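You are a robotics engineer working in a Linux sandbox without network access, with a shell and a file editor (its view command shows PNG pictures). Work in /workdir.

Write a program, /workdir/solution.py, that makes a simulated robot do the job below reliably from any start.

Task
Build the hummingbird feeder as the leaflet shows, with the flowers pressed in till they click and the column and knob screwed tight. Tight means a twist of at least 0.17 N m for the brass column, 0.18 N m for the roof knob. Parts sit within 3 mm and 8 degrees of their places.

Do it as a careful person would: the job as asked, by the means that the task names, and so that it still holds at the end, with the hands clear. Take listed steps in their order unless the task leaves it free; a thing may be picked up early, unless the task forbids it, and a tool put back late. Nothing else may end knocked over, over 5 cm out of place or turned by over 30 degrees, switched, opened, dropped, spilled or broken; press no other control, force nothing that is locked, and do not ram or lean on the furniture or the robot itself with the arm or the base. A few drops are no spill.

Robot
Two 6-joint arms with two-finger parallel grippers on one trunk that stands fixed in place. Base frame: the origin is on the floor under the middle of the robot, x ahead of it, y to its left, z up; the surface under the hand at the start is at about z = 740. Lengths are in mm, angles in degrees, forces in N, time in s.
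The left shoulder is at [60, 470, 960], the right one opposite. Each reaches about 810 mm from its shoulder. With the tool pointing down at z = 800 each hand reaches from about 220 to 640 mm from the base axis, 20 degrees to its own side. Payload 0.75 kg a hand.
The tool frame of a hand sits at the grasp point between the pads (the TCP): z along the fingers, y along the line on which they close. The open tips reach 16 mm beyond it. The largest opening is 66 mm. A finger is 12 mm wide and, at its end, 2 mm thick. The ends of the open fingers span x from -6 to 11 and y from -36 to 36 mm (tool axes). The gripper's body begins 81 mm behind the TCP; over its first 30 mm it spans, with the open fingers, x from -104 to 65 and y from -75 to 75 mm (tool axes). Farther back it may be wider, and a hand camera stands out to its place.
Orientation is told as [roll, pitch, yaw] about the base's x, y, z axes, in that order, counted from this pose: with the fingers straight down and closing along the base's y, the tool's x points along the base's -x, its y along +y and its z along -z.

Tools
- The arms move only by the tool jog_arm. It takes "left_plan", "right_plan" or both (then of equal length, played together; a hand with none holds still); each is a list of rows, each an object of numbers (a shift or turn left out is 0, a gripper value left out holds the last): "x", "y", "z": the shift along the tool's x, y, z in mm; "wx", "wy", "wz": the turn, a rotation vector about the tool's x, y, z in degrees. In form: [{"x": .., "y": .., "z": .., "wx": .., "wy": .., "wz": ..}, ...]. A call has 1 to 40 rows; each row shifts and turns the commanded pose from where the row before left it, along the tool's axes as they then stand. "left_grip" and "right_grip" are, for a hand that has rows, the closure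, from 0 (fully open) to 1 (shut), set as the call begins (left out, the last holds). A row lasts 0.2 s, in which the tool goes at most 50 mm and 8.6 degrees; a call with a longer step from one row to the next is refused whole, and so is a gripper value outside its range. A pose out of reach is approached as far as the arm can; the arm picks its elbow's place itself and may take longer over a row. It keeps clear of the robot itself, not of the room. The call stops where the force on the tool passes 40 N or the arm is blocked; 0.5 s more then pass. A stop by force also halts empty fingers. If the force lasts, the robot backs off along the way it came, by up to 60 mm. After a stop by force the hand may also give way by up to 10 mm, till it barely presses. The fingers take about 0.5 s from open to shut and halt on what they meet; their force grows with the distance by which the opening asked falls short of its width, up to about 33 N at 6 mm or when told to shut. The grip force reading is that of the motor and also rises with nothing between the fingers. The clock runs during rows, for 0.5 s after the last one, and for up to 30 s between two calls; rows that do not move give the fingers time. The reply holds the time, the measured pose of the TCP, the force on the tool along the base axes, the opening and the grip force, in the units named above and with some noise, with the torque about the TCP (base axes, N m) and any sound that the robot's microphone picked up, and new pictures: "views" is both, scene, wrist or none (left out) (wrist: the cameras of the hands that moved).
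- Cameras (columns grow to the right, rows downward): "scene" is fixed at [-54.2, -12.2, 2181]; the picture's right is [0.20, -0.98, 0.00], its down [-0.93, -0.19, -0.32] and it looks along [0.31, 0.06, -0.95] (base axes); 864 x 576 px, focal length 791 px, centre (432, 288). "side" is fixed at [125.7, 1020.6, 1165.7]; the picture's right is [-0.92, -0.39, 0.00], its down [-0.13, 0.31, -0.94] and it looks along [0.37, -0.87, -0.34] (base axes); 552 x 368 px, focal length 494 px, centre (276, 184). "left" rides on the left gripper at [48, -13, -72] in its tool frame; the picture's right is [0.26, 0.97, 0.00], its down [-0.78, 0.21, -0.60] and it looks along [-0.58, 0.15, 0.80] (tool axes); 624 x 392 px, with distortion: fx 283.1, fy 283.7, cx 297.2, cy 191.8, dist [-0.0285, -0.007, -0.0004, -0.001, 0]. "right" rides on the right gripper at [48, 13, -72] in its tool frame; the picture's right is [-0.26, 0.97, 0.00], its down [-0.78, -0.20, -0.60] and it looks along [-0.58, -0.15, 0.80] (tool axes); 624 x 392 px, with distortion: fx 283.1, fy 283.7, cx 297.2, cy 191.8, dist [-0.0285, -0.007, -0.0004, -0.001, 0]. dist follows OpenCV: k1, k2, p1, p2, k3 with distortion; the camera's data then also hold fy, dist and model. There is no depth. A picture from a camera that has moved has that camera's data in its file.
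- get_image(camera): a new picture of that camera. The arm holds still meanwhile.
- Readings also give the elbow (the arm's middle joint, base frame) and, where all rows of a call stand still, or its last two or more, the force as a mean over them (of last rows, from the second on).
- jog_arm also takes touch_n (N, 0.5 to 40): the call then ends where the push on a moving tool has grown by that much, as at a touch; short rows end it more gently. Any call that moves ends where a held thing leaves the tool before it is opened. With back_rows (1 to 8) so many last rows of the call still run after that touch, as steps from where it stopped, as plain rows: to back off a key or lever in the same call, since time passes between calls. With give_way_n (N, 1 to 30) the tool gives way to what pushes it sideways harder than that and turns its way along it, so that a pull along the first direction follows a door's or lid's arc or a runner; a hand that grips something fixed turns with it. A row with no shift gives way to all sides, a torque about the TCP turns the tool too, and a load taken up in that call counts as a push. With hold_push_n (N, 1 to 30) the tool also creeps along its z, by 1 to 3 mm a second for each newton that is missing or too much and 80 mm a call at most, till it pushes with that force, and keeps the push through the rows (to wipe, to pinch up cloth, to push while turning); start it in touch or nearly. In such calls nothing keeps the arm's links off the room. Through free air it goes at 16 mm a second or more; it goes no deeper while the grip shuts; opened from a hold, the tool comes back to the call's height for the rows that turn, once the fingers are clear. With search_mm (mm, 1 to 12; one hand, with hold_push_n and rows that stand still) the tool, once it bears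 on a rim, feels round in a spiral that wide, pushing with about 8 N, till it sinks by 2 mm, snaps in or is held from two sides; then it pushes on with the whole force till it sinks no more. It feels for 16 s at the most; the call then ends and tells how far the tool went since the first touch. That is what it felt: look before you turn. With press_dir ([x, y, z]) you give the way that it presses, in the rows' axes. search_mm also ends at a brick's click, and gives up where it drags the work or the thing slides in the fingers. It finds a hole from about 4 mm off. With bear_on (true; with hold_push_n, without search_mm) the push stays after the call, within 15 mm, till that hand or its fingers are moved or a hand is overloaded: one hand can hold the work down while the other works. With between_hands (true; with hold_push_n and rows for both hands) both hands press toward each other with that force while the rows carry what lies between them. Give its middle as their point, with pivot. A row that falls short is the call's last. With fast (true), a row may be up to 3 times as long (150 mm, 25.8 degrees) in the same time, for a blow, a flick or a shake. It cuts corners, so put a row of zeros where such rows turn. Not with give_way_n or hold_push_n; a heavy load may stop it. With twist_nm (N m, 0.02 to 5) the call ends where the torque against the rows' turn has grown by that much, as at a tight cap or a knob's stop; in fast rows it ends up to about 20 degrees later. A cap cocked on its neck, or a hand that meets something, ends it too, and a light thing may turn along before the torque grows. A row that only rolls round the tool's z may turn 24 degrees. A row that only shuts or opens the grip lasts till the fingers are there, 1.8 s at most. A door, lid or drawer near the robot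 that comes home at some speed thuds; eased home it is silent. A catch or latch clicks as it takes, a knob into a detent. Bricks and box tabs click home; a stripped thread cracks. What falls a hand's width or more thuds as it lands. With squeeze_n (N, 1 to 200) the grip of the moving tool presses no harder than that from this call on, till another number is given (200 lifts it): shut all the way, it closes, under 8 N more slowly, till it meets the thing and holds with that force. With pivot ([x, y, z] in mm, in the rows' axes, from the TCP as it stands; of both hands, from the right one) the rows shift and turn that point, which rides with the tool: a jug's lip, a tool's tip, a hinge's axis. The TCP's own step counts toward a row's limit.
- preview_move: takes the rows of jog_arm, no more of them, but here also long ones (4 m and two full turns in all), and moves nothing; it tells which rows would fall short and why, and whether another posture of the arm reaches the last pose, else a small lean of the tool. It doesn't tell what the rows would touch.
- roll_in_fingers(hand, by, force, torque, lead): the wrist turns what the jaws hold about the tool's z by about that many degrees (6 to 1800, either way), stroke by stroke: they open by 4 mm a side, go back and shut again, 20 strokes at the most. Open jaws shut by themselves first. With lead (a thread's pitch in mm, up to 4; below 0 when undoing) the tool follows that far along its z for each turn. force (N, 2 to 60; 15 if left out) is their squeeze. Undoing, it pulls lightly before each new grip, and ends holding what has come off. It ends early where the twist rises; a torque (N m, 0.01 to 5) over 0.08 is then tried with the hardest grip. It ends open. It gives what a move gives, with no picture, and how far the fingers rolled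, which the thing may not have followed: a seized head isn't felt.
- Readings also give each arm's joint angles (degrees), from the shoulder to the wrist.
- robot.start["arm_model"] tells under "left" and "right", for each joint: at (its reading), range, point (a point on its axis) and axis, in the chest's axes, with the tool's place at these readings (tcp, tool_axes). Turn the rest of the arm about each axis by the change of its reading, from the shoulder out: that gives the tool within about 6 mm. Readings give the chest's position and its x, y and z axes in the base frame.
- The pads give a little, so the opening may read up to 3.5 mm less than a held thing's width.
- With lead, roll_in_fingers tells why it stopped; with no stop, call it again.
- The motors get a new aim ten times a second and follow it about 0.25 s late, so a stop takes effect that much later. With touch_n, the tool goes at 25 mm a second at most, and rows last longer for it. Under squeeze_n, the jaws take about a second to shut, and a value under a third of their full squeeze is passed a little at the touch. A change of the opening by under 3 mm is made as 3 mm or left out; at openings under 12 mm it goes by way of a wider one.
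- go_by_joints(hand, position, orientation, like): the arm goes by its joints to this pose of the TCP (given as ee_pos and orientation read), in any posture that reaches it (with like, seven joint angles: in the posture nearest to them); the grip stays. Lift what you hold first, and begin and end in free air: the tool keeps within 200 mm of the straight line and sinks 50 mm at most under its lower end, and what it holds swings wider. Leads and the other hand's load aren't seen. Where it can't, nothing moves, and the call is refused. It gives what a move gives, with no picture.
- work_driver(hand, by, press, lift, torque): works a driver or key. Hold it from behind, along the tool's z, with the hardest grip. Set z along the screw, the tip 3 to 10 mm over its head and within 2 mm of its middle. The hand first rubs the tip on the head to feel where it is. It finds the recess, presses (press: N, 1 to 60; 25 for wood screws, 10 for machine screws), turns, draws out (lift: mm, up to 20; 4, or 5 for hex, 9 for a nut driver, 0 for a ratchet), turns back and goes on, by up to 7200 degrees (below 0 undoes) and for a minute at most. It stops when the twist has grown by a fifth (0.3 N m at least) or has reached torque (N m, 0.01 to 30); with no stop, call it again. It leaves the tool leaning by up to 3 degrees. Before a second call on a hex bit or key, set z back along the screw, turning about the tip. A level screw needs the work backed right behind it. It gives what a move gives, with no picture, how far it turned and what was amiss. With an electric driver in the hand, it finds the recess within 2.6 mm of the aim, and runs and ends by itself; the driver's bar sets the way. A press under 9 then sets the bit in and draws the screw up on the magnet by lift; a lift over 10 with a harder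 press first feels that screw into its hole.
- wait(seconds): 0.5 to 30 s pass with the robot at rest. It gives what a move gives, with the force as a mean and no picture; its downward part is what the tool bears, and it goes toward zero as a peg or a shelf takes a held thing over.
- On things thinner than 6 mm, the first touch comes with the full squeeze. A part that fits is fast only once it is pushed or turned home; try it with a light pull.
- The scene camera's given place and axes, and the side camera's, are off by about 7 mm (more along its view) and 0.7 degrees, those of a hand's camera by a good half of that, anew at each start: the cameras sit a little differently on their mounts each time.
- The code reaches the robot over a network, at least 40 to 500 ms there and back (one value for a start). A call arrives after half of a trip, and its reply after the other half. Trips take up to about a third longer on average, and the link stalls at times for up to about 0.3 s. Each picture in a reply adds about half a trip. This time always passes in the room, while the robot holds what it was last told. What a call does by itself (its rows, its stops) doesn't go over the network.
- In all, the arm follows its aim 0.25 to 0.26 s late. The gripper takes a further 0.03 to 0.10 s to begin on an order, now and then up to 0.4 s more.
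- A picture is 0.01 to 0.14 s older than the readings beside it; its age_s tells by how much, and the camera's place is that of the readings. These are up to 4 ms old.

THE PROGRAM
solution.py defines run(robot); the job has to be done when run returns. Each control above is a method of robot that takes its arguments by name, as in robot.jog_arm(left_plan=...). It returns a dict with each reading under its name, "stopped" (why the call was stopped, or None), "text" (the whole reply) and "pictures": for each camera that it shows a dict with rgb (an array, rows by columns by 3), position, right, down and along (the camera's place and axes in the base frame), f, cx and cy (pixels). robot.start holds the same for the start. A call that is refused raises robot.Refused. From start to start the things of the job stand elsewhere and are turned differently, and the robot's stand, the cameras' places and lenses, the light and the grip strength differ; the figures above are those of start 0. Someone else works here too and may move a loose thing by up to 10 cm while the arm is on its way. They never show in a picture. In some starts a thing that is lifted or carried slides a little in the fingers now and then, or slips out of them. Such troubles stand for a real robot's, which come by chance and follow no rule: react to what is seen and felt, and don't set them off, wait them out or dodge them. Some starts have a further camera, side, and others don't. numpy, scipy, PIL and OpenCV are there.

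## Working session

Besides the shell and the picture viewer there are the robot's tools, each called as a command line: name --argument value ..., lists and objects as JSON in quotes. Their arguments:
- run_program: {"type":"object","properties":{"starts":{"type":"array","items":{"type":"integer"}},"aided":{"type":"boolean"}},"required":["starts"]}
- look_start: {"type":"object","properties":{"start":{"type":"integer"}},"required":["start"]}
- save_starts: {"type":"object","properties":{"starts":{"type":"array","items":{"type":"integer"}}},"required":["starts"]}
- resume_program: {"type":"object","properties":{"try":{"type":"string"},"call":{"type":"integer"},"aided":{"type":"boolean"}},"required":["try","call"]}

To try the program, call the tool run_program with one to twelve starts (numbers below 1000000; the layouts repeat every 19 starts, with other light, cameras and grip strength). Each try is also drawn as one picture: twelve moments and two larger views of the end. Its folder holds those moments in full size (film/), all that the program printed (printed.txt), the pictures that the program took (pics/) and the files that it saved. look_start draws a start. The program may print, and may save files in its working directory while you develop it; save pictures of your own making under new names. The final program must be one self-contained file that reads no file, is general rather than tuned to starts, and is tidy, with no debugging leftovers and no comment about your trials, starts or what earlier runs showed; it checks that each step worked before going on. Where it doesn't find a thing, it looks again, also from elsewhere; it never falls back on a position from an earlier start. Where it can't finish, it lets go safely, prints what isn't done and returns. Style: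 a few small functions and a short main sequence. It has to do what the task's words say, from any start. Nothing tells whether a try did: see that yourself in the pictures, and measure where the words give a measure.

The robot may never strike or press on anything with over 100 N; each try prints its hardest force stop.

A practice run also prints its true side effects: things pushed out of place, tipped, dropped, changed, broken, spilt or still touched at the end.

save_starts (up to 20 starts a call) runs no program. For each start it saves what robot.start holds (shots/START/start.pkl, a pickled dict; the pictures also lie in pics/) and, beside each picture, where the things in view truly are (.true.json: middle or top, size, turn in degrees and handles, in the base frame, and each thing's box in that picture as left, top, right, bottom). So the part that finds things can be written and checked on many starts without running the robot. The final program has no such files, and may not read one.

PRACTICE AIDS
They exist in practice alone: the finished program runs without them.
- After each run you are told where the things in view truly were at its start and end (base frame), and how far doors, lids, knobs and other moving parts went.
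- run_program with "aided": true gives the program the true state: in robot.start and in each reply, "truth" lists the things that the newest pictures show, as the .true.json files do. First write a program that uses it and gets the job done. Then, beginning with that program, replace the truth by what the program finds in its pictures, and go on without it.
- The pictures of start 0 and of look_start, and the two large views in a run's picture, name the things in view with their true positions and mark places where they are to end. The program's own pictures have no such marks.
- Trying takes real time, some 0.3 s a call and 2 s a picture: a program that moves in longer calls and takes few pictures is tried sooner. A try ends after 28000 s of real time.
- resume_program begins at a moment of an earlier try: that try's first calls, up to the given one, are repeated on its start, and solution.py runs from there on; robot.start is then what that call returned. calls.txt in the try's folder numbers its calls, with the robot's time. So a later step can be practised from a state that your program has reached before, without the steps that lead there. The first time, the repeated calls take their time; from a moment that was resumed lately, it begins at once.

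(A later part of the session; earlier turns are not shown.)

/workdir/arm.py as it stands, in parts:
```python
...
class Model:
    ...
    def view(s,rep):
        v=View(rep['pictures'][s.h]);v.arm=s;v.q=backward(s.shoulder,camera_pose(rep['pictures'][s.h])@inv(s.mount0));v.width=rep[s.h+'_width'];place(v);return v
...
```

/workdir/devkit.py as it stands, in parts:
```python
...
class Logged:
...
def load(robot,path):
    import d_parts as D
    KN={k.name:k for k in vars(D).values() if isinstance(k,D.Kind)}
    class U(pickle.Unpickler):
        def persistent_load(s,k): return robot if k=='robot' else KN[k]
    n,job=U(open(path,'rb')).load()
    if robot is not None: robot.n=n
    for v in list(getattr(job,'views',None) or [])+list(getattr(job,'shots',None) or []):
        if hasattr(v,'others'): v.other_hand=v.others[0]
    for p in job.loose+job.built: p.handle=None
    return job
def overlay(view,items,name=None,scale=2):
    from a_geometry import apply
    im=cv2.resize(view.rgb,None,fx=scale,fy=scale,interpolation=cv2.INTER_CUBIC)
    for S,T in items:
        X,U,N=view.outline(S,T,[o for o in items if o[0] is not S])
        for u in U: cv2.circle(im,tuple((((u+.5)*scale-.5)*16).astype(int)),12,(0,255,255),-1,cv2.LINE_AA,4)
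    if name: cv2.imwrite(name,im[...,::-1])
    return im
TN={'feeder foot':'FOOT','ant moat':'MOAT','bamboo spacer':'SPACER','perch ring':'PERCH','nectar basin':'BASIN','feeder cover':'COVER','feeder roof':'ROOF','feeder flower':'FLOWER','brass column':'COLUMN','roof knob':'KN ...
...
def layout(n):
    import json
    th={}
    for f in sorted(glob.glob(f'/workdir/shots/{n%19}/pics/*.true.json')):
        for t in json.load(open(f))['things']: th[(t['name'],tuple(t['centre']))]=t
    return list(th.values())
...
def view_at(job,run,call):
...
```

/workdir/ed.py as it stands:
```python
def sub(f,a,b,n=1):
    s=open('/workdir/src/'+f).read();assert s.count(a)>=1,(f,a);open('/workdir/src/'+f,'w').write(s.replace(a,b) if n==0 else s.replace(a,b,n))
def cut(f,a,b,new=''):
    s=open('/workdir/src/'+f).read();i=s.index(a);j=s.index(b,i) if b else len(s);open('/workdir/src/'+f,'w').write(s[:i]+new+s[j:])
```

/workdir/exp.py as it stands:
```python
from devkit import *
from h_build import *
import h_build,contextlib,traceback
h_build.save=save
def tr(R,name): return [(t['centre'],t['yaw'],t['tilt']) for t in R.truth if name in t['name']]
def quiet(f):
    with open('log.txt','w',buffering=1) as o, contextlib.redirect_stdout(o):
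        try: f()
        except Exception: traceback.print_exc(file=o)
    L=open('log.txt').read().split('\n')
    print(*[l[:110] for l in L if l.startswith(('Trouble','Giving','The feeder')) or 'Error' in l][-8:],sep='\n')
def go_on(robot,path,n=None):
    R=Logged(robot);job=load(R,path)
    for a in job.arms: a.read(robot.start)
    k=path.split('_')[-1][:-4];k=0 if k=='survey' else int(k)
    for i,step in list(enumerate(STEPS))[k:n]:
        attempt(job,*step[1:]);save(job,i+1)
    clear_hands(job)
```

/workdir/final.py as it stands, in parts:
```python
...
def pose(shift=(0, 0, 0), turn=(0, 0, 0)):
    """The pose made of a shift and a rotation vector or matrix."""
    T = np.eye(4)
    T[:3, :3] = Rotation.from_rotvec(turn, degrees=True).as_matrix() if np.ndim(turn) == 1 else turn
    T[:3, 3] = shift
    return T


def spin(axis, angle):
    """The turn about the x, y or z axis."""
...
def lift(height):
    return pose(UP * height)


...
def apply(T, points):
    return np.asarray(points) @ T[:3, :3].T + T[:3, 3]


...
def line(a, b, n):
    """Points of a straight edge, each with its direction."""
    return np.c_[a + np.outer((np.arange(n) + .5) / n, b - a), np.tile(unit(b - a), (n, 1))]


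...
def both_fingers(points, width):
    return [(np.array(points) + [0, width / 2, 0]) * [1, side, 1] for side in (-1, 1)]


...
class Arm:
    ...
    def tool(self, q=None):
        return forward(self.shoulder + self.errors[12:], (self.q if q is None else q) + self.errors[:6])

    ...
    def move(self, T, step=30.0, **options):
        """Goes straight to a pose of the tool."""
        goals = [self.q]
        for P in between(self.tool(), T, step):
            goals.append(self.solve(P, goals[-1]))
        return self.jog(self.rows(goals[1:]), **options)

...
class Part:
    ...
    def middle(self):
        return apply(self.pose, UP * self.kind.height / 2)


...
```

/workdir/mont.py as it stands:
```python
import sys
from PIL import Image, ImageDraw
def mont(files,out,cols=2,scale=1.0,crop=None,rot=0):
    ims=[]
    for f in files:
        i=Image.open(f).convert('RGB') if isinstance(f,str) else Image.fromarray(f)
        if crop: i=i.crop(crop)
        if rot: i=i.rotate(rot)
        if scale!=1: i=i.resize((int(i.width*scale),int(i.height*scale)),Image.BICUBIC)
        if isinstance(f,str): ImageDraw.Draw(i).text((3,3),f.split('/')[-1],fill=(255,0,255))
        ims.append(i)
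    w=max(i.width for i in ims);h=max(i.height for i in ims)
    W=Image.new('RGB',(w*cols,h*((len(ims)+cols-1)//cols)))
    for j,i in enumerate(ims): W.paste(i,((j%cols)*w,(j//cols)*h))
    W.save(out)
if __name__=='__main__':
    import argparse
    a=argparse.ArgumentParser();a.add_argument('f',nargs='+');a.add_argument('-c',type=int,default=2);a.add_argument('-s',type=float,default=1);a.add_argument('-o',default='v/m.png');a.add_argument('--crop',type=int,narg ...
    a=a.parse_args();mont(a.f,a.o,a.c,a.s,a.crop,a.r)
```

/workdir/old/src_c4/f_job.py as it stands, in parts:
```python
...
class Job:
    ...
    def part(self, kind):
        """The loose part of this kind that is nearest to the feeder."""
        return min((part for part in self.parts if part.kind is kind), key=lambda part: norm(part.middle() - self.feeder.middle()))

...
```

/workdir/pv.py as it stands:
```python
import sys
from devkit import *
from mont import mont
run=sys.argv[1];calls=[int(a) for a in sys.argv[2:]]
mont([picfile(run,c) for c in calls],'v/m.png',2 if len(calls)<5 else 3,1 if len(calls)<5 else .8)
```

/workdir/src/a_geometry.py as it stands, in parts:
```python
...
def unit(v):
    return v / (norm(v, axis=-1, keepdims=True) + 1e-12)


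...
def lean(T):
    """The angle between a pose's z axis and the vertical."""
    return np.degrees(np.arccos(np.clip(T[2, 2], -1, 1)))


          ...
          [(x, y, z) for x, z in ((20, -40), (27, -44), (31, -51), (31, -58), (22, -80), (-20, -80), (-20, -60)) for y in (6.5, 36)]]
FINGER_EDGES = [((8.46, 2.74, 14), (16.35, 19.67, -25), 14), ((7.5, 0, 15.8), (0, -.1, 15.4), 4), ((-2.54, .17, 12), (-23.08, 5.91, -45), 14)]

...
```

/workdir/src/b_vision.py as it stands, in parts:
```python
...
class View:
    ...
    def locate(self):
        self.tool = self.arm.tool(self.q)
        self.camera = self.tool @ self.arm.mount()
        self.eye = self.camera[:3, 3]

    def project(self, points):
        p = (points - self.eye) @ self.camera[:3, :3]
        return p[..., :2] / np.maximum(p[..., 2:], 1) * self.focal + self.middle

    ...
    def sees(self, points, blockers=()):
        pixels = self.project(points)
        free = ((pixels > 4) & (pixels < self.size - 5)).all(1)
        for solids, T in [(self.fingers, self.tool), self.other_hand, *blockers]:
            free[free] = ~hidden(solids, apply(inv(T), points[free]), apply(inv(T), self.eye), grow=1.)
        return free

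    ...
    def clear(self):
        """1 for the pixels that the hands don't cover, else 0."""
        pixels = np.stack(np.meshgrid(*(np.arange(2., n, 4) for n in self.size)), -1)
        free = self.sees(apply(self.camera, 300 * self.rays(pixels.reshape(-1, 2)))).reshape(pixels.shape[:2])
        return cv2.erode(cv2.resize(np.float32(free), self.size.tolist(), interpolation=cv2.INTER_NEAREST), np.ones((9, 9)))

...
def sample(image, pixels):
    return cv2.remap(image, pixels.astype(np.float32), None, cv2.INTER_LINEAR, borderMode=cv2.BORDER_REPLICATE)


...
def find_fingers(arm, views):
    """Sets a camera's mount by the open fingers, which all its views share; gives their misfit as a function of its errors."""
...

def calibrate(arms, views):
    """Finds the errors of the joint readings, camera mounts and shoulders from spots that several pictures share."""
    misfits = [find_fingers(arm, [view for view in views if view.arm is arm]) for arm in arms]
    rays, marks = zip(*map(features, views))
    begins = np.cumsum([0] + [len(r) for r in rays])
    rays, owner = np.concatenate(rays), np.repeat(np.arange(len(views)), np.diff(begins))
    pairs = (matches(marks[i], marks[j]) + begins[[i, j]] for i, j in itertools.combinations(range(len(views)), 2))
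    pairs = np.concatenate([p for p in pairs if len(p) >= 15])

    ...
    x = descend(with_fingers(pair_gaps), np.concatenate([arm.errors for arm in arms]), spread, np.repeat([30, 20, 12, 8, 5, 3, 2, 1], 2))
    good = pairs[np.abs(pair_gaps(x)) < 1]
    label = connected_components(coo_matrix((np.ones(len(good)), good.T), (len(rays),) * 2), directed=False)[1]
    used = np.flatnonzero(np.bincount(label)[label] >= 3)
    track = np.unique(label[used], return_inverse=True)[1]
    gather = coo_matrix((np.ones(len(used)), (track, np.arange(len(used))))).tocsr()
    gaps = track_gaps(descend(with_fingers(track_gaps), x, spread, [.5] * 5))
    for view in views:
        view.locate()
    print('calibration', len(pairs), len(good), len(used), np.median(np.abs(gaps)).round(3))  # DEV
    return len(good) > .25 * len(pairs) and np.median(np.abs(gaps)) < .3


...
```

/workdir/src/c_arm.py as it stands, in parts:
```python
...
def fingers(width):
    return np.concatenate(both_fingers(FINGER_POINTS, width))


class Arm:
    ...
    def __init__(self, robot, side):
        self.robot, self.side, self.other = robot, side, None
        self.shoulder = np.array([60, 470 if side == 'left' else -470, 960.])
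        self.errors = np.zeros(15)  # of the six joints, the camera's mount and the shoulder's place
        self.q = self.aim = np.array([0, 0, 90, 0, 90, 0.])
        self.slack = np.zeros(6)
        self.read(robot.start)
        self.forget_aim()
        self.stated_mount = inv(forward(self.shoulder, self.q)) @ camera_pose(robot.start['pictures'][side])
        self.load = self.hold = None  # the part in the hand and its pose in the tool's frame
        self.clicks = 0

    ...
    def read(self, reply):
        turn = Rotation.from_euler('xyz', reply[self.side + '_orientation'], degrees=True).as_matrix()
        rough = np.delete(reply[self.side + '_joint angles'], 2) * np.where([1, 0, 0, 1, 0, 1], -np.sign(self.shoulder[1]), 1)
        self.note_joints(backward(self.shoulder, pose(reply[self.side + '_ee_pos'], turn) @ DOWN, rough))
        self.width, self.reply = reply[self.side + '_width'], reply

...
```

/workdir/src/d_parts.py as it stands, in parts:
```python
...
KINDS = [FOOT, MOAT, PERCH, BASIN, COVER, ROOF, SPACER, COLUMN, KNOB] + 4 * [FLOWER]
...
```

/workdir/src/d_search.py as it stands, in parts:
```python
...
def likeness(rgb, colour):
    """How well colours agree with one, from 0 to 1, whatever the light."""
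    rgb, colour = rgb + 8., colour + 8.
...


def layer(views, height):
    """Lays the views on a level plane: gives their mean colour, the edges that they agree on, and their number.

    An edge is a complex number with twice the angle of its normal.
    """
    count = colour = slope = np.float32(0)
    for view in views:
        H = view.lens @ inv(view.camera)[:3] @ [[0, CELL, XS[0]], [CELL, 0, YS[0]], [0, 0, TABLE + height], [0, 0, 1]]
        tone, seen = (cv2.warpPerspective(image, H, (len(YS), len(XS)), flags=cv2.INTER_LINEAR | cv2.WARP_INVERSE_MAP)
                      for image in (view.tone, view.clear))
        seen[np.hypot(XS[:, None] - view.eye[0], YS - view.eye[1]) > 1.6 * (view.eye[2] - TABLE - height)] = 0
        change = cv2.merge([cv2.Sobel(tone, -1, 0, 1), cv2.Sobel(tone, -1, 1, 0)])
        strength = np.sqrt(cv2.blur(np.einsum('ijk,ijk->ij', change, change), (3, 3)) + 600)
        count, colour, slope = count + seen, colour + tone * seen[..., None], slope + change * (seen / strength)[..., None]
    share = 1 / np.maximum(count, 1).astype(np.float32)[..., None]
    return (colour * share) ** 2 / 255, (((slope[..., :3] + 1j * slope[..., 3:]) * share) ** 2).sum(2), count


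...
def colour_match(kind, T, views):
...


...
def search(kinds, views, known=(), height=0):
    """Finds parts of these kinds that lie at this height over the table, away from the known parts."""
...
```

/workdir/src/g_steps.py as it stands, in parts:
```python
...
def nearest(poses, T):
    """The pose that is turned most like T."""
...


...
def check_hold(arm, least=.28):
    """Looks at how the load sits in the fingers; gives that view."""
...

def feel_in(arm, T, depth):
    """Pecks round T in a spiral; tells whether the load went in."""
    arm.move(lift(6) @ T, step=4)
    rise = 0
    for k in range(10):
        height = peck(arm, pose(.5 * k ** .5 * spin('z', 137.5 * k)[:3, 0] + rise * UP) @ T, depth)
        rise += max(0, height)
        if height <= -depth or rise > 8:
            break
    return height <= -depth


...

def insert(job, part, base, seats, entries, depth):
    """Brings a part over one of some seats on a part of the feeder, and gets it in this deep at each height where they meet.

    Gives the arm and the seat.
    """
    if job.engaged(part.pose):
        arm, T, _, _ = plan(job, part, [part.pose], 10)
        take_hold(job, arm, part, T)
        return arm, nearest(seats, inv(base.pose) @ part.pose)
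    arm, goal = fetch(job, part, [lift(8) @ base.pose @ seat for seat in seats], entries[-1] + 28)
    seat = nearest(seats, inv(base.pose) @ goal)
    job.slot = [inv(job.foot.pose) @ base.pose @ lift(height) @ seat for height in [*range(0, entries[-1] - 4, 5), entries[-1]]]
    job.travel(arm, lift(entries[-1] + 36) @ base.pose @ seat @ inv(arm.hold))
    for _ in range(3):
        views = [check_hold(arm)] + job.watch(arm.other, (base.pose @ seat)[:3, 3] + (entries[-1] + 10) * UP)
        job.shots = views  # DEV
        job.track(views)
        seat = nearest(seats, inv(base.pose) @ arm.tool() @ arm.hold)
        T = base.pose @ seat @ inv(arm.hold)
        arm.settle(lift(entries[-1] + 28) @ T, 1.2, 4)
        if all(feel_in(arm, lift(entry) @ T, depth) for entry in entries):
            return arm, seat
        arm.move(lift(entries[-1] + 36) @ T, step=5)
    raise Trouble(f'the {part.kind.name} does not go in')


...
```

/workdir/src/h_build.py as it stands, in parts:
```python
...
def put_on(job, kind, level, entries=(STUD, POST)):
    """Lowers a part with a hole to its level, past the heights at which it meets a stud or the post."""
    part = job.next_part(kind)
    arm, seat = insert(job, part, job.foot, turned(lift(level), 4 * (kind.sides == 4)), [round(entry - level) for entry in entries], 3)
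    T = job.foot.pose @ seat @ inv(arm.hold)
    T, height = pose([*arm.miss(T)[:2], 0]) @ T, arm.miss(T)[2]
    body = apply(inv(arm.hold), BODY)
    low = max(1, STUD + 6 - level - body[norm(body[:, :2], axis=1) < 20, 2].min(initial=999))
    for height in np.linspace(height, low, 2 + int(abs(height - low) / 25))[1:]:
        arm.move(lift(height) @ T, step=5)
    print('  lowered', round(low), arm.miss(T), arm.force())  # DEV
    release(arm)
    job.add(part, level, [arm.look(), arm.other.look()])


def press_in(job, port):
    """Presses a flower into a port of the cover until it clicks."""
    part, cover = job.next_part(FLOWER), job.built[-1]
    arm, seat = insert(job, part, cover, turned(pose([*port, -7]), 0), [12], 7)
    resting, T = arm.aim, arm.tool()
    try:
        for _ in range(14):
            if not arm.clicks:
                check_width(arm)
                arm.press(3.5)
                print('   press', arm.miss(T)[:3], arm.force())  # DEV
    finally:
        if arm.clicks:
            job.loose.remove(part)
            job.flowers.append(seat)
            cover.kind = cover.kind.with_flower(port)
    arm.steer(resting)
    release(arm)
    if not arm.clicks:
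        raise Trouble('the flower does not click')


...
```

```bash
cd /workdir; export OMP_NUM_THREADS=1 OPENBLAS_NUM_THREADS=1; python - <<'E'
from ed import *
sub('g_steps.py','''def feel_in(arm, T, depth):
    """Pecks round T in a spiral; tells whether the load went in."""
    arm.move(lift(6) @ T, step=4)
    rise = 0
''','''def feel_in(arm, seat, entry):
    """Pecks in a spiral at the height of an entry over the tool's last pose; tells whether the load went in."""
    T, depth, rise = lift(entry) @ seat, min(6.5, entry - 2), 0
    arm.move(lift(6) @ T, step=4)
''')
sub('g_steps.py','''def insert(job, part, base, seats, entries, depth):
    """Brings a part over one of some seats on a part of the feeder, and gets it in this deep at each height where they meet.
''','''def insert(job, part, base, seats, entries):
    """Brings a part over one of some seats on a part of the feeder, and gets it in at each height where they meet.
''')
sub('g_steps.py','''    for _ in range(3):
        views = [check_hold(arm)]''','''    for yaw in (0, 4, -4):
        views = [check_hold(arm)]''')
sub('g_steps.py','''        seat = nearest(seats, inv(base.pose) @ arm.tool() @ arm.hold)
        T =''','''        seat = nearest(seats, inv(base.pose) @ arm.tool() @ arm.hold) @ spin('z', yaw * (part.kind.sides == 4))
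        T =''')
sub('g_steps.py','feel_in(arm, lift(entry) @ T, depth)','feel_in(arm, T, entry)')
sub('h_build.py','for entry in entries], 3)','for entry in entries])')
sub('h_build.py','[12], 7)','[12])')
E
grep -n get_image runs/045_start21/calls.log | awk -F: '{print $2 $3}' | awk '$1>1150&&$1<1260{printf "%s%s ",$1,substr($5,2,1)}'; python pv.py 045_start21 1157 1160 1162 1165 1168 1170 2>&1 | tail -1
```

```text
1159l 1161l 1164r 1166r 1169l 1171l 1173l 1176r 1178r 1181l 1183l 1185l 1187l 1189l 1191l 1193l 1195l 1197l 1200r 1202r 1204r 1206r 1208r 1210r 1212r 1214r 1216r 1219l 1221l 1223l 1225l 1227l 1229l 1231l 1233l 1235l 1238r 1240r 1242r 1244r 1246r 1248r 1250r 1252r 1254r 1259l ValueError: 1157 is not in list
```

```bash
cd /workdir; python pv.py 045_start21 1169 1171 1173 1183 1185 1187 2>&1 | tail -1; grep -i "column" runs/045_start21/printed.txt | tail -3 | cut -c1-300
```

```text
Trouble: the column does not sit at its place
Trouble: the column is nowhere to be seen
Trouble: the column is nowhere to be seen
```

View /workdir/v/m.png

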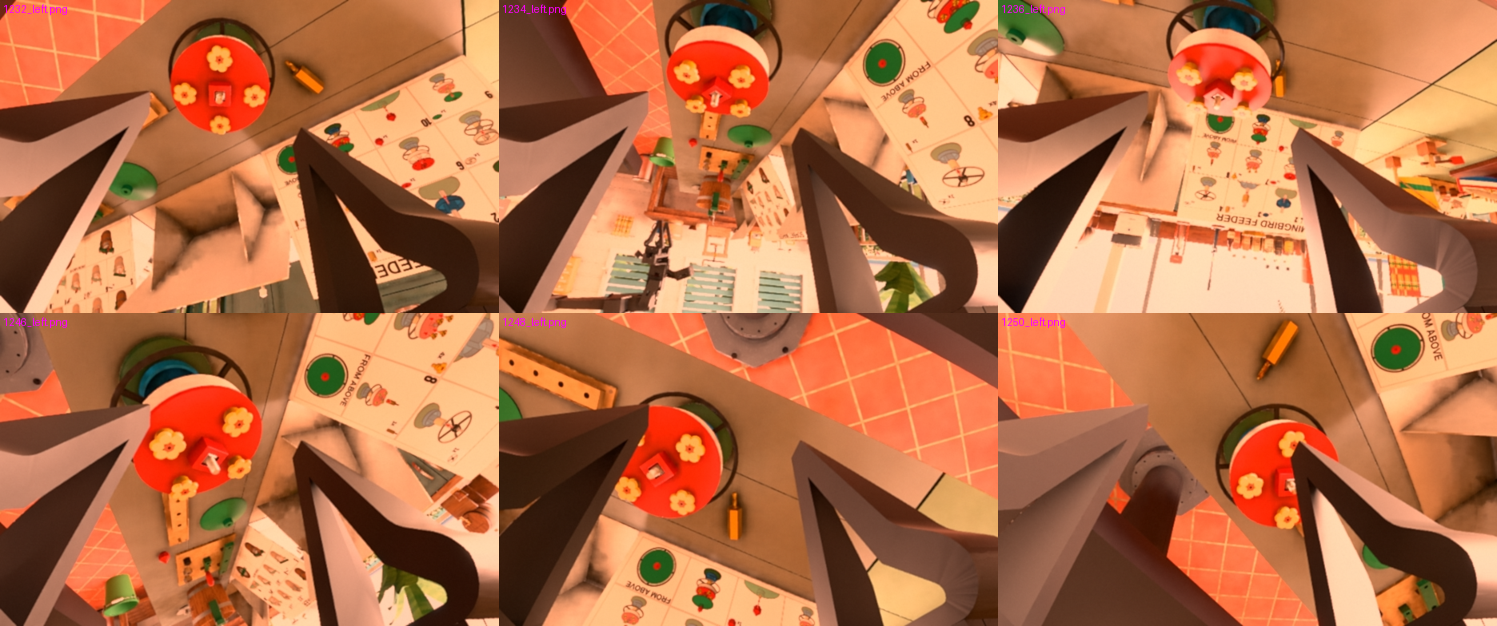

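```bash
cd /workdir; export OMP_NUM_THREADS=1 OPENBLAS_NUM_THREADS=1; cat > t40.py <<'E'
from devkit import *
from h_build import *
out=[]
for f in sorted(glob.glob('runs/04[45]_start*/state_survey.pkl')):
    job=load(None,f)
    for arm in job.arms:
        V=[v for v in job.views if v.arm is arm];cols={}
        for p in job.built+job.loose:
            core=apply(p.pose,p.kind.core)
            c=[sample(v.rgb,v.project(core)[None])[0][v.sees(core)] for v in V if norm(v.eye-p.pose[:3,3])<480]
            c=np.concatenate(c+[np.zeros((0,3))])
            if len(c)>5: cols.setdefault(p.kind.name,[]).append(c)
        cols={k:np.median(np.concatenate(c),0) for k,c in cols.items()}
        m=cv2.erode(np.uint8(V[0].clear==0),np.ones((25,25)))>0
        fing=np.concatenate([v.rgb[m] for v in V]).astype(float)
        allp=np.concatenate([v.rgb[::3,::3][v.clear[::3,::3]>0] for v in V]).astype(float)
        out.append((f[5:16],arm.side,cols,fing[::7],allp[::3]))
pickle.dump(out,open('/tmp/col.pkl','wb'))
E
python t40.py; cat > t41.py <<'E'
import pickle,numpy as np
np.set_printoptions(precision=2,suppress=True,linewidth=200)
D=pickle.load(open('/tmp/col.pkl','rb'))
def top(a,lo,hi):
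    s=a.min(1);l,h=np.percentile(s,[lo,hi]);return a[(s>=l)&(s<=h)].mean(0)
refs={'none':lambda d:np.ones(3)*100,'fing med':lambda d:np.median(d[3],0)+1,'fing mean':lambda d:d[3].mean(0),'fing top':lambda d:top(d[3],75,95),'grey':lambda d:d[4].mean(0),'white90':lambda d:top(d[4],85,95),'white97':lambda d:top(d[4],95,99),'white75':lambda d:top(d[4],70,90)}
for name,ref in refs.items():
  for pw in (1,.7):
    res=[]
    for k in ('foot','ant moat','basin','cover','roof','spacer','column','knob','flower'):
        c=np.array([d[2][k]/(ref(d)/ref(d).mean())**pw+8 for d in D if k in d[2]]);ch=c/c.sum(1,keepdims=True)
        res.append(np.sqrt(((ch-np.median(ch,0))**2).sum(1).mean()))
    print(name.ljust(10),pw,np.array(res)*100,np.mean(res).round(4))
for d in D: print(d[0],d[1][0],refs['fing mean'](d).round(),refs['white90'](d).round(),[d[2].get(k,np.zeros(3)).astype(int).tolist() for k in ('column','flower','basin')])
E
python t41.py
```

```text
none       1 [4.07 4.58 3.14 3.12 2.32 3.69 1.92 4.08 6.33] 0.0369
none       0.7 [4.07 4.58 3.14 3.12 2.32 3.69 1.92 4.08 6.33] 0.0369
fing med   1 [3.27 3.67 2.19 3.18 1.87 2.86 2.19 4.65 6.85] 0.0341
fing med   0.7 [3.29 3.58 1.44 3.09 1.9  2.75 2.01 4.34 6.52] 0.0321
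fing mean  1 [3.13 3.48 1.1  3.21 1.93 2.76 1.92 4.31 6.39] 0.0314
fing mean  0.7 [3.29 3.68 1.2  3.15 2.01 2.82 1.85 4.14 6.28] 0.0316
fing top   1 [3.08 3.76 0.94 3.04 2.05 2.64 1.8  4.03 6.04] 0.0304
fing top   0.7 [3.28 3.91 1.32 3.03 2.11 2.79 1.8  3.97 6.03] 0.0314
grey       1 [3.86 3.74 1.64 3.72 1.86 3.27 2.18 5.03 7.63] 0.0366
grey       0.7 [3.77 3.87 1.72 3.48 1.97 3.23 1.96 4.62 7.13] 0.0353
white90    1 [3.4  3.62 1.22 3.31 1.99 3.06 1.9  4.35 6.65] 0.0328
white90    0.7 [3.53 3.84 1.67 3.23 2.07 3.14 1.84 4.19 6.49] 0.0333
white97    1 [3.44 3.95 1.6  3.28 2.02 3.09 1.91 4.35 6.54] 0.0335
white97    0.7 [3.57 4.05 1.93 3.21 2.07 3.18 1.85 4.21 6.44] 0.0339
white75    1 [3.5  3.81 1.84 3.72 2.3  3.43 2.21 4.67 7.09] 0.0362
white75    0.7 [3.49 3.94 1.82 3.42 2.27 3.28 1.82 4.34 6.73] 0.0346
044_start10 l [84. 77. 64.] [215. 202. 166.] [[0, 0, 0], [216, 163, 29], [122, 109, 80]]
044_start10 r [104.  89.  74.] [225. 194. 156.] [[183, 109, 3], [244, 168, 15], [0, 0, 0]]
044_start11 l [75. 69. 57.] [235. 219. 183.] [[0, 0, 0], [237, 174, 21], [147, 131, 95]]
044_start11 r [90. 84. 72.] [223. 207. 173.] [[152, 100, 9], [236, 176, 65], [142, 129, 94]]
044_start12 l [88. 89. 83.] [233. 232. 207.] [[178, 122, 5], [238, 184, 64], [151, 139, 112]]
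044_start12 r [88. 81. 72.] [227. 208. 177.] [[163, 109, 8], [237, 174, 71], [0, 0, 0]]
044_start13 l [82. 78. 64.] [209. 203. 164.] [[123, 81, 3], [202, 147, 13], [120, 106, 73]]
044_start13 r [108. 101.  87.] [242. 228. 192.] [[184, 112, 2], [239, 174, 37], [0, 0, 0]]
044_start15 l [87. 81. 69.] [242. 232. 198.] [[0, 0, 0], [227, 169, 13], [144, 130, 98]]
044_start15 r [93. 84. 71.] [222. 204. 170.] [[178, 108, 2], [239, 174, 30], [137, 121, 94]]
044_start17 l [85. 82. 76.] [234. 231. 209.] [[0, 0, 0], [0, 0, 0], [140, 128, 106]]
044_start17 r [106. 101.  92.] [241. 233. 204.] [[197, 132, 5], [243, 178, 32], [133, 122, 100]]
044_start18 l [78. 75. 67.] [222. 214. 188.] [[0, 0, 0], [212, 164, 49], [138, 130, 100]]
044_start18 r [99. 90. 80.] [237. 219. 192.] [[211, 132, 4], [255, 201, 103], [0, 0, 0]]
044_start19 l [66. 64. 59.] [180. 177. 154.] [[0, 0, 0], [197, 151, 51], [116, 106, 83]]
044_start19 r [91. 85. 76.] [230. 218. 187.] [[204, 138, 8], [248, 194, 98], [0, 0, 0]]
044_start33 l [83. 80. 72.] [236. 225. 196.] [[0, 0, 0], [239, 187, 74], [151, 136, 108]]
044_start33 r [93. 87. 78.] [225. 211. 183.] [[189, 130, 13], [227, 180, 107], [0, 0, 0]]
044_start6/ l [78. 73. 63.] [220. 206. 174.] [[192, 130, 7], [232, 174, 63], [145, 130, 102]]
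044_start6/ r [83. 78. 68.] [212. 199. 169.] [[168, 108, 10], [232, 179, 77], [0, 0, 0]]
044_start8/ l [78. 72. 63.] [225. 208. 174.] [[0, 0, 0], [236, 172, 53], [147, 129, 99]]
044_start8/ r [87. 77. 67.] [217. 197. 166.] [[151, 105, 4], [234, 174, 72], [0, 0, 0]]
044_start9/ l [74. 68. 61.] [239. 220. 190.] [[0, 0, 0], [226, 159, 19], [144, 122, 88]]
044_start9/ r [87. 82. 73.] [229. 218. 188.] [[177, 120, 5], [240, 178, 55], [146, 130, 101]]
045_start20 l [98. 88. 77.] [248. 232. 201.] [[0, 0, 0], [253, 180, 23], [153, 130, 98]]
045_start20 r [101.  91.  83.] [223. 204. 178.] [[178, 109, 1], [227, 164, 56], [0, 0, 0]]
045_start21 l [113.  70.  48.] [254. 184. 126.] [[0, 0, 0], [255, 142, 21], [195, 115, 72]]
045_start21 r [105.  98.  88.] [226. 213. 183.] [[176, 115, 4], [240, 181, 69], [0, 0, 0]]
045_start22 l [80. 81. 75.] [210. 217. 190.] [[0, 0, 0], [198, 160, 43], [134, 132, 108]]
045_start22 r [96. 91. 81.] [210. 199. 171.] [[173, 117, 8], [209, 161, 65], [0, 0, 0]]
045_start23 l [87. 81. 74.] [220. 208. 182.] [[153, 105, 7], [216, 162, 54], [143, 130, 103]]
045_start23 r [102.  92.  83.] [227. 209. 181.] [[227, 145, 10], [240, 181, 86], [0, 0, 0]]
045_start24 l [76. 81. 78.] [226. 238. 216.] [[0, 0, 0], [0, 0, 0], [116, 110, 85]]
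045_start24 r [89. 90. 85.] [221. 219. 196.] [[152, 97, 3], [211, 159, 14], [0, 0, 0]]
045_start26 l [74. 70. 61.] [225. 213. 184.] [[0, 0, 0], [231, 171, 22], [136, 121, 94]]
045_start26 r [89. 83. 74.] [228. 214. 186.] [[222, 151, 19], [235, 183, 92], [0, 0, 0]]
045_start31 l [91. 91. 88.] [232. 229. 206.] [[199, 136, 11], [237, 184, 81], [170, 160, 129]]
045_start31 r [111. 106. 100.] [249. 245. 220.] [[201, 136, 13], [255, 211, 102], [0, 0, 0]]
045_start32 l [85. 83. 70.] [230. 225. 189.] [[146, 99, 5], [223, 166, 25], [148, 135, 99]]
045_start32 r [99. 94. 80.] [227. 212. 177.] [[202, 129, 4], [243, 181, 53], [0, 0, 0]]
045_start35 l [80. 75. 67.] [242. 224. 194.] [[149, 100, 8], [238, 177, 45], [161, 139, 111]]
045_start35 r [80. 81. 77.] [204. 205. 189.] [[219, 154, 15], [236, 197, 102], [0, 0, 0]]
045_start36 l [92. 89. 79.] [248. 246. 214.] [[0, 0, 0], [0, 0, 0], [187, 173, 141]]
045_start36 r [88. 82. 74.] [219. 204. 174.] [[194, 131, 13], [237, 181, 84], [141, 125, 98]]
```

```bash
cd /workdir; export OMP_NUM_THREADS=1 OPENBLAS_NUM_THREADS=1; grep -n "\.rgb\|\.tone" src/*.py | cut -c1-190; cat sw.py | head -40
```

```text
src/b_vision.py:19:        self.rgb = cv2.remap(picture['rgb'], *maps, cv2.INTER_CUBIC, borderMode=cv2.BORDER_REPLICATE)
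src/b_vision.py:20:        self.tone = cv2.GaussianBlur(np.sqrt(self.rgb.astype(np.float32) * 255), (0, 0), .6)
src/b_vision.py:71:        profile = sum(sample(self.tone, grid + k * normals[:, None, ::-1] * [1, -1]) for k in (-1, 0, 1)) / 3
src/b_vision.py:103:            slope = norm(sample(view.tone, pixels + .7 * normals) - sample(view.tone, pixels - .7 * normals), axis=2)
src/b_vision.py:158:    keys, marks = cv2.SIFT_create(contrastThreshold=.02).detectAndCompute(cv2.cvtColor(view.rgb, cv2.COLOR_RGB2GRAY), None)
src/b_vision.py:184:    still.tone = np.median([view.tone for view in views], 0)
src/b_vision.py:195:    contrast = norm(sample(still.tone, pixels + 3 * normals) - sample(still.tone, pixels - 3 * normals), axis=2)
src/d_search.py:28:                      for image in (view.tone, view.clear))
src/d_search.py:83:    found = [likeness(sample(view.rgb, view.project(core)[None])[0], kind.colour)[view.sees(core)] for view in views]
from exp import *
import time
PATHS={0:'runs/008_start0',7:'runs/024_start7',**{n:f'runs/025_start{n}' for n in(3,5,6,11,14,16,17)}}
def J(n):
    job=load(None,f'/tmp/s{n}/state_survey.pkl')
    for v in job.views: v.lens=np.r_[np.c_[np.diag(v.focal),v.middle],[UP]]
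    return job
def istrue(n,k,T):
    import d_parts as DP
    m=apply(T,UP*k.height/2);return any(getattr(DP,TN.get(t['name'],'POST')) is k and norm((m-t['centre'])[:2])<14 and abs(lean(T)-t['tilt'])<20 for t in layout(n))
def crops(views,kind,T,n=6,half=(110,80),scale=4):
    m=apply(T,UP*kind.height/2);ims=[]
    for v in sorted(views,key=lambda v:norm(v.eye-m)):
        u=v.project(m[None])[0]
        if v.sees(m[None])[0] and len(ims)<n:
            im=overlay(v,[(kind.solids,T)],scale=scale);ims.append(cv2.getRectSubPix(im,(2*half[0],2*half[1]),tuple(u*scale)))
    return np.hstack(ims+[ims[0]*0]*(n-len(ims)))[...,::-1]
KN={k.name:k for k in KINDS}
def found(n): return [Part(KN[k],T) for k,T in pickle.load(open(f'/tmp/F{n}.pkl','rb'))]
def topview(P,F,label=''):
    im=np.zeros((205,620),np.float32);P=P[np.argsort(P[:,2])];i=((640-P[:,0])/2).astype(int);j=((600-P[:,1])/2).astype(int);ok=(i>=0)&(i<205)&(j>=0)&(j<620)
    im[i[ok],j[ok]]=P[ok,2]-TABLE
    im=cv2.applyColorMap(np.clip(im/80*255,0,255).astype(np.uint8),cv2.COLORMAP_TURBO)*(im>0)[...,None].astype(np.uint8)
    for p in F: cv2.polylines(im,[cv2.convexHull((([600,640]-p.points()[:,1::-1])/2).astype(np.int32))],True,(120,120,120))
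    cv2.putText(im,label,(3,15),0,.6,(255,255,255));return im
```

```bash
cd /workdir; export OMP_NUM_THREADS=1 OPENBLAS_NUM_THREADS=1; python - <<'E'
from ed import *
sub('b_vision.py','''def calibrate(arms, views):''','''def colour_balance(views):
    """The gains that take out a camera's colour cast, as it shows on the grey fingers."""
    seen = np.mean([view.rgb[cv2.dilate(view.clear, np.ones((25, 25))) == 0].mean(0) for view in views], 0)
    return np.float32(unit(np.array(FINGER_COLOUR)) / unit(seen))


def calibrate(arms, views):''')
sub('b_vision.py','''        view.locate()
    print('calib''','''        view.locate()
    for arm in arms:
        arm.balance = colour_balance([view for view in views if view.arm is arm])
    print('calib''')
sub('a_geometry.py','''FINGER_EDGES =''','''FINGER_COLOUR = (89, 83, 74)
FINGER_EDGES =''')
sub('c_arm.py','''        self.q = self.aim = np''','''        self.balance = np.ones(3)  # of the camera's colours
        self.q = self.aim = np''')
sub('d_search.py','colour + tone * seen[..., None]','colour + tone * seen[..., None] * np.sqrt(view.arm.balance)')
sub('d_search.py','likeness(sample(view.rgb, view.project(core)[None])[0], kind.colour)','likeness(sample(view.rgb, view.project(core)[None])[0] * view.arm.balance, kind.colour)')
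s=open('devkit.py').read()
s=s.replace("    for p in job.loose+job.built: p.handle=None\n","""    for p in job.loose+job.built: p.handle=None
    for a in job.arms:
        if not hasattr(a,'balance'):
            import b_vision as B
            sv=job if getattr(job,'views',None) else None
            if sv is None:
                f=os.path.join(os.path.dirname(path),'state_survey.pkl');sv=U(open(f,'rb')).load()[1] if os.path.exists(f) else None
            a.balance=B.colour_balance([v for v in sv.views if v.arm.side==a.side]) if sv else np.ones(3,np.float32)
""")
open('devkit.py','w').write(s)
E
cat > t42.py <<'E'
# first survey of a run again
from devkit import *
from h_build import *
run=sys.argv[1];n=int(run.split('start')[1])
job=load(None,f'runs/{run}/state_survey.pkl')
for a in job.arms: a.errors=np.zeros(15)
calls=[int(l.split()[0]) for l in open(f'runs/{run}/calls.log') if ' get_image ' in l][:18]
V=[view_at(job,run,c) for c in calls]
calibrate(job.arms,V);print([a.balance for a in job.arms])
P=search(KINDS,V);print(len(P),[(p.kind.name,round(p.score,2)) for p in P])
if len(P)<13:
    for s,p in search.options: print(round(s,2),p.kind.name,p.middle().round(),round(lean(p.pose)),round(colour_match(p.kind,p.pose,V),2))
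    print([(t['name'],t['centre']) for t in layout(n) if t['name'] in TN])
job.views=V;job.robot=None;save_=pickle.dump((V,),open(f'/tmp/V{n}.pkl','wb'))
E
python t42.py 045_start21 & python t42.py 045_start24; wait
```

```text
calibration 2998 1205 567 0.142
[array([0.79, 1.16, 1.51], dtype=float32), array([1., 1., 1.], dtype=float32)]
13 [('foot', np.float64(0.65)), ('ant moat', np.float64(0.78)), ('perch ring', np.float64(0.76)), ('basin', np.float64(0.71)), ('cover', np.float64(0.8)), ('roof', np.float64(0.81)), ('spacer', np.float64(0.61)), ('column', np.float64(0.81)), ('knob', np.float64(0.79)), ('flower', np.float64(0.79)), ('flower', np.float64(0.78)), ('flower', np.float64(0.75)), ('flower', np.float64(0.7))]
calibration 2737 1080 571 0.129
[array([1.12, 0.97, 0.91], dtype=float32), array([1.07, 0.99, 0.93], dtype=float32)]
6 [('ant moat', np.float64(0.81)), ('perch ring', np.float64(0.56)), ('basin', np.float64(0.63)), ('knob', np.float64(0.63)), ('flower', np.float64(0.61)), ('flower', np.float64(0.58))]
0.42 foot [438. -42. 823.] 1 0.59
0.08 foot [ 517. -553.  825.] 0 0.3
0.19 foot [504. 118. 823.] 0 0.18
0.22 foot [510. 124. 830.] 6 0.18
0.27 foot [433. -39. 827.] 6 0.58
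0.81 ant moat [348. 161. 751.] 0 0.48
0.56 perch ring [474. 311. 745.] 0 0.52
0.09 perch ring [ 322. -295.  750.] 0 0.33
0.09 perch ring [ 521. -500.  751.] 0 0.24
0.1 perch ring [ 344. -283.  779.] 26 0.33
0.39 perch ring [472. 310. 753.] 6 0.45
0.63 basin [506. 118. 752.] 1 0.73
0.05 basin [ 298. -522.  754.] 0 0.71
0.12 basin [ 400. -283.  754.] 0 0.47
0.52 cover [ 499. -200.  745.] 0 0.64
0.07 cover [439. -38. 749.] 3 0.03
0.06 cover [257. -22. 751.] 0 0.1
0.06 cover [436. -40. 754.] 8 0.03
0.49 cover [ 499. -200.  746.] 1 0.67
0.47 roof [ 493. -388.  756.] 0 0.61
0.13 roof [439. -34. 757.] 1 0.19
0.12 roof [633.  20. 758.] 1 0.24
0.13 roof [437. -40. 771.] 13 0.2
0.42 roof [ 492. -389.  758.] 2 0.61
0.3 spacer [ 604. -580.  763.] 91 0.5
0.44 spacer [336.  71. 754.] 1 0.62
0.17 spacer [ 309. -139.  766.] 3 0.45
0.39 spacer [ 371. -213.  756.] 93 0.69
0.22 spacer [ 370. -296.  755.] 89 0.82
0.25 spacer [ 406. -202.  761.] 92 0.5
0.48 column [ 292. -318.  747.] 92 0.75
0.34 column [ 339. -223.  790.] 2 0.44
0.18 column [ 308. -466.  782.] 5 0.41
0.21 column [ 308. -133.  792.] 1 0.5
0.22 column [ 412. -207.  782.] 1 0.42
0.25 column [540. 568. 749.] 91 0.16
0.63 knob [307. -10. 749.] 1 0.79
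0.24 knob [ 310. -458.  756.] 8 0.11
0.14 knob [ 509. -248.  753.] 89 0.51
0.15 knob [ 505. -150.  759.] 89 0.46
0.15 knob [ 509. -248.  753.] 91 0.52
0.25 knob [ 503. -190.  761.] 87 0.6
0.12 knob [ 531. -213.  752.] 91 0.66
0.25 knob [ 503. -190.  761.] 87 0.6
0.14 knob [ 484. -152.  749.] 85 0.65
0.61 flower [ 309. -459.  749.] 5 0.49
0.54 flower [ 311. -135.  760.] 1 0.47
0.58 flower [ 326. -225.  750.] 2 0.55
0.3 flower [ 407. -200.  755.] 65 0.39
0.15 flower [ 367. -508.  756.] 69 0.57
0.17 flower [ 390. -314.  748.] 65 0.4
0.24 flower [ 308. -451.  748.] 66 0.43
0.16 flower [ 360. -591.  757.] 67 0.54
0.19 flower [ 387. -535.  757.] 66 0.3
0.21 flower [ 254. -482.  756.] 64 0.17
0.29 flower [339.  71. 762.] 3 0.47
0.09 flower [ 274. -509.  757.] 71 0.21
0.19 flower [ 381. -433.  750.] 70 0.24
0.23 flower [ 381. -180.  748.] 67 0.42
0.17 flower [ 390. -314.  748.] 65 0.4
0.21 flower [ 377. -419.  747.] 72 0.38
0.17 flower [ 391. -538.  757.] 64 0.3
0.16 flower [ 357. -415.  756.] 73 0.41
[('feeder foot', [434.0, -41.0, 824.0]), ('ant moat', [346.0, 162.0, 757.0]), ('bamboo spacer', [334.0, 71.0, 757.0]), ('perch ring', [473.0, 312.0, 750.0]), ('nectar basin', [503.0, 118.0, 754.0]), ('feeder cover', [495.0, -200.0, 750.0]), ('feeder roof', [493.0, -388.0, 757.0]), ('feeder flower', [324.0, -224.0, 753.0]), ('feeder flower', [303.0, -132.0, 753.0]), ('feeder flower', [307.0, -458.0, 753.0]), ('feeder flower', [404.0, -200.0, 749.0]), ('brass column', [290.0, -317.0, 751.0]), ('roof knob', [304.0, -10.0, 755.0])]
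```

```bash
cd /workdir; export OMP_NUM_THREADS=1 OPENBLAS_NUM_THREADS=1; cat > t43.py <<'E'
from devkit import *
from h_build import *
import b_vision as B
ims=[]
for run,k in (('045_start24',0),('045_start24',1),('045_start21',0),('045_start21',1)):
    job=load(None,f'runs/{run}/state_survey.pkl')
    print(run,'final',*[a.errors.round(1) for a in job.arms],sep='\n   ')
    for a in job.arms: a.errors=np.zeros(15)
    calls=[int(l.split()[0]) for l in open(f'runs/{run}/calls.log') if ' get_image ' in l][18*k:18*k+18]
    V=[view_at(job,run,c) for c in calls]
    for a in job.arms: find_fingers(a,[v for v in V if v.arm is a]);print('  fingers',a.errors[6:12].round(1))
    calibrate(job.arms,V);print(k,*[a.errors.round(1) for a in job.arms],sep='\n   ')
    a=job.arms[1];W=[v for v in V if v.arm is a];im=cv2.resize(np.median([v.rgb for v in W],0).astype(np.uint8),None,fx=2,fy=2)
    edges = np.concatenate([line(*ends, n) for p, b, n in FINGER_EDGES for ends in both_fingers([p, b], 66)])
    for u in W[0].project(apply(W[0].tool,edges[:,:3])): cv2.circle(im,tuple((((u+.5)*2-.5)*16).astype(int)),20,(0,255,255),-1,cv2.LINE_AA,4)
    ims.append(im[150:650,100:1100])
cv2.imwrite('v/m.png',np.vstack([np.hstack(ims[:2]),np.hstack(ims[2:])])[...,::-1])
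E
python t43.py
```

```text
045_start24
   final
   [ 0.3  0.4 -0.8  0.2  0.5  0.4  1.7 -5.4  1.1 -0.2  0.5 -0.  -0.2 -0.3 -0.7]
   [ 0.5  0.4 -0.1 -1.3 -2.  -2.1 -1.7  3.7  3.9 -0.6 -0.2  0.2  0.2  0.3  3.9]
  fingers [ 2.  -5.4  1.5 -0.2  0.4  0.1]
  fingers [-5.   2.2 12.   0.   0.2 -0.5]
calibration 2737 1080 571 0.129
0
   [ 0.   0.4 -0.6  0.2  0.5  0.3  2.1 -5.5  1.5 -0.2  0.4  0.1 -0.3 -0.6 -6.1]
   [ 0.5 -0.5  1.3 -1.1 -2.6 -1.4 -5.4  2.  12.  -0.2  0.5 -0.5  0.3  0.6  6.1]
045_start24
   final
   [ 0.3  0.4 -0.8  0.2  0.5  0.4  1.7 -5.4  1.1 -0.2  0.5 -0.  -0.2 -0.3 -0.7]
   [ 0.5  0.4 -0.1 -1.3 -2.  -2.1 -1.7  3.7  3.9 -0.6 -0.2  0.2  0.2  0.3  3.9]
  fingers [ 2.1 -5.1  0.9 -0.1  0.3 -0. ]
  fingers [-1.7  3.9  3.8 -0.4 -0.3  0.1]
calibration 2681 1026 543 0.1
1
   [ 0.3  0.4 -0.8  0.2  0.5  0.4  1.7 -5.4  1.1 -0.2  0.5 -0.  -0.2 -0.3 -2.3]
   [ 0.5  0.4 -0.1 -1.3 -2.  -2.1 -1.7  3.7  3.9 -0.6 -0.2  0.2  0.2  0.3  2.3]
045_start21
   final
   [ 0.2  0.9 -0.2 -0.4  2.4  1.1  5.7 -2.1 -0.6 -0.2  0.3  0.3  2.7 -0.5  6.4]
   [ 0.5  0.  -0.3 -1.4  1.5  0.8  2.8  1.4 -2.1 -0.3 -0.3  0.1 -2.7  0.5 -2.7]
  fingers [ 5.4 -1.9 -0.8 -0.1  0.5  0.3]
  fingers [ 2.6  1.2 -2.2 -0.4 -0.2  0.1]
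calibration 2998 1205 567 0.142
0
   [ 0.5  0.7 -0.1 -0.4  2.4  1.2  5.6 -2.1 -0.6 -0.3  0.4  0.3  0.3  1.2  3.8]
   [ 0.9 -0.  -0.4 -1.4  1.6  0.8  2.7  1.3 -2.1 -0.4 -0.3  0.1 -0.3 -1.2 -3.8]
045_start21
   final
   [ 0.2  0.9 -0.2 -0.4  2.4  1.1  5.7 -2.1 -0.6 -0.2  0.3  0.3  2.7 -0.5  6.4]
   [ 0.5  0.  -0.3 -1.4  1.5  0.8  2.8  1.4 -2.1 -0.3 -0.3  0.1 -2.7  0.5 -2.7]
  fingers [ 5.5 -2.  -0.7 -0.1  0.5  0.4]
  fingers [ 2.7  1.2 -2.2 -0.5 -0.2  0.1]
calibration 3200 1179 613 0.148
1
   [ 0.2  0.9 -0.2 -0.4  2.4  1.1  5.7 -2.1 -0.6 -0.2  0.3  0.3  2.7 -0.5  4.5]
   [ 0.5  0.  -0.3 -1.4  1.5  0.8  2.8  1.4 -2.1 -0.3 -0.3  0.1 -2.7  0.5 -4.5]
```

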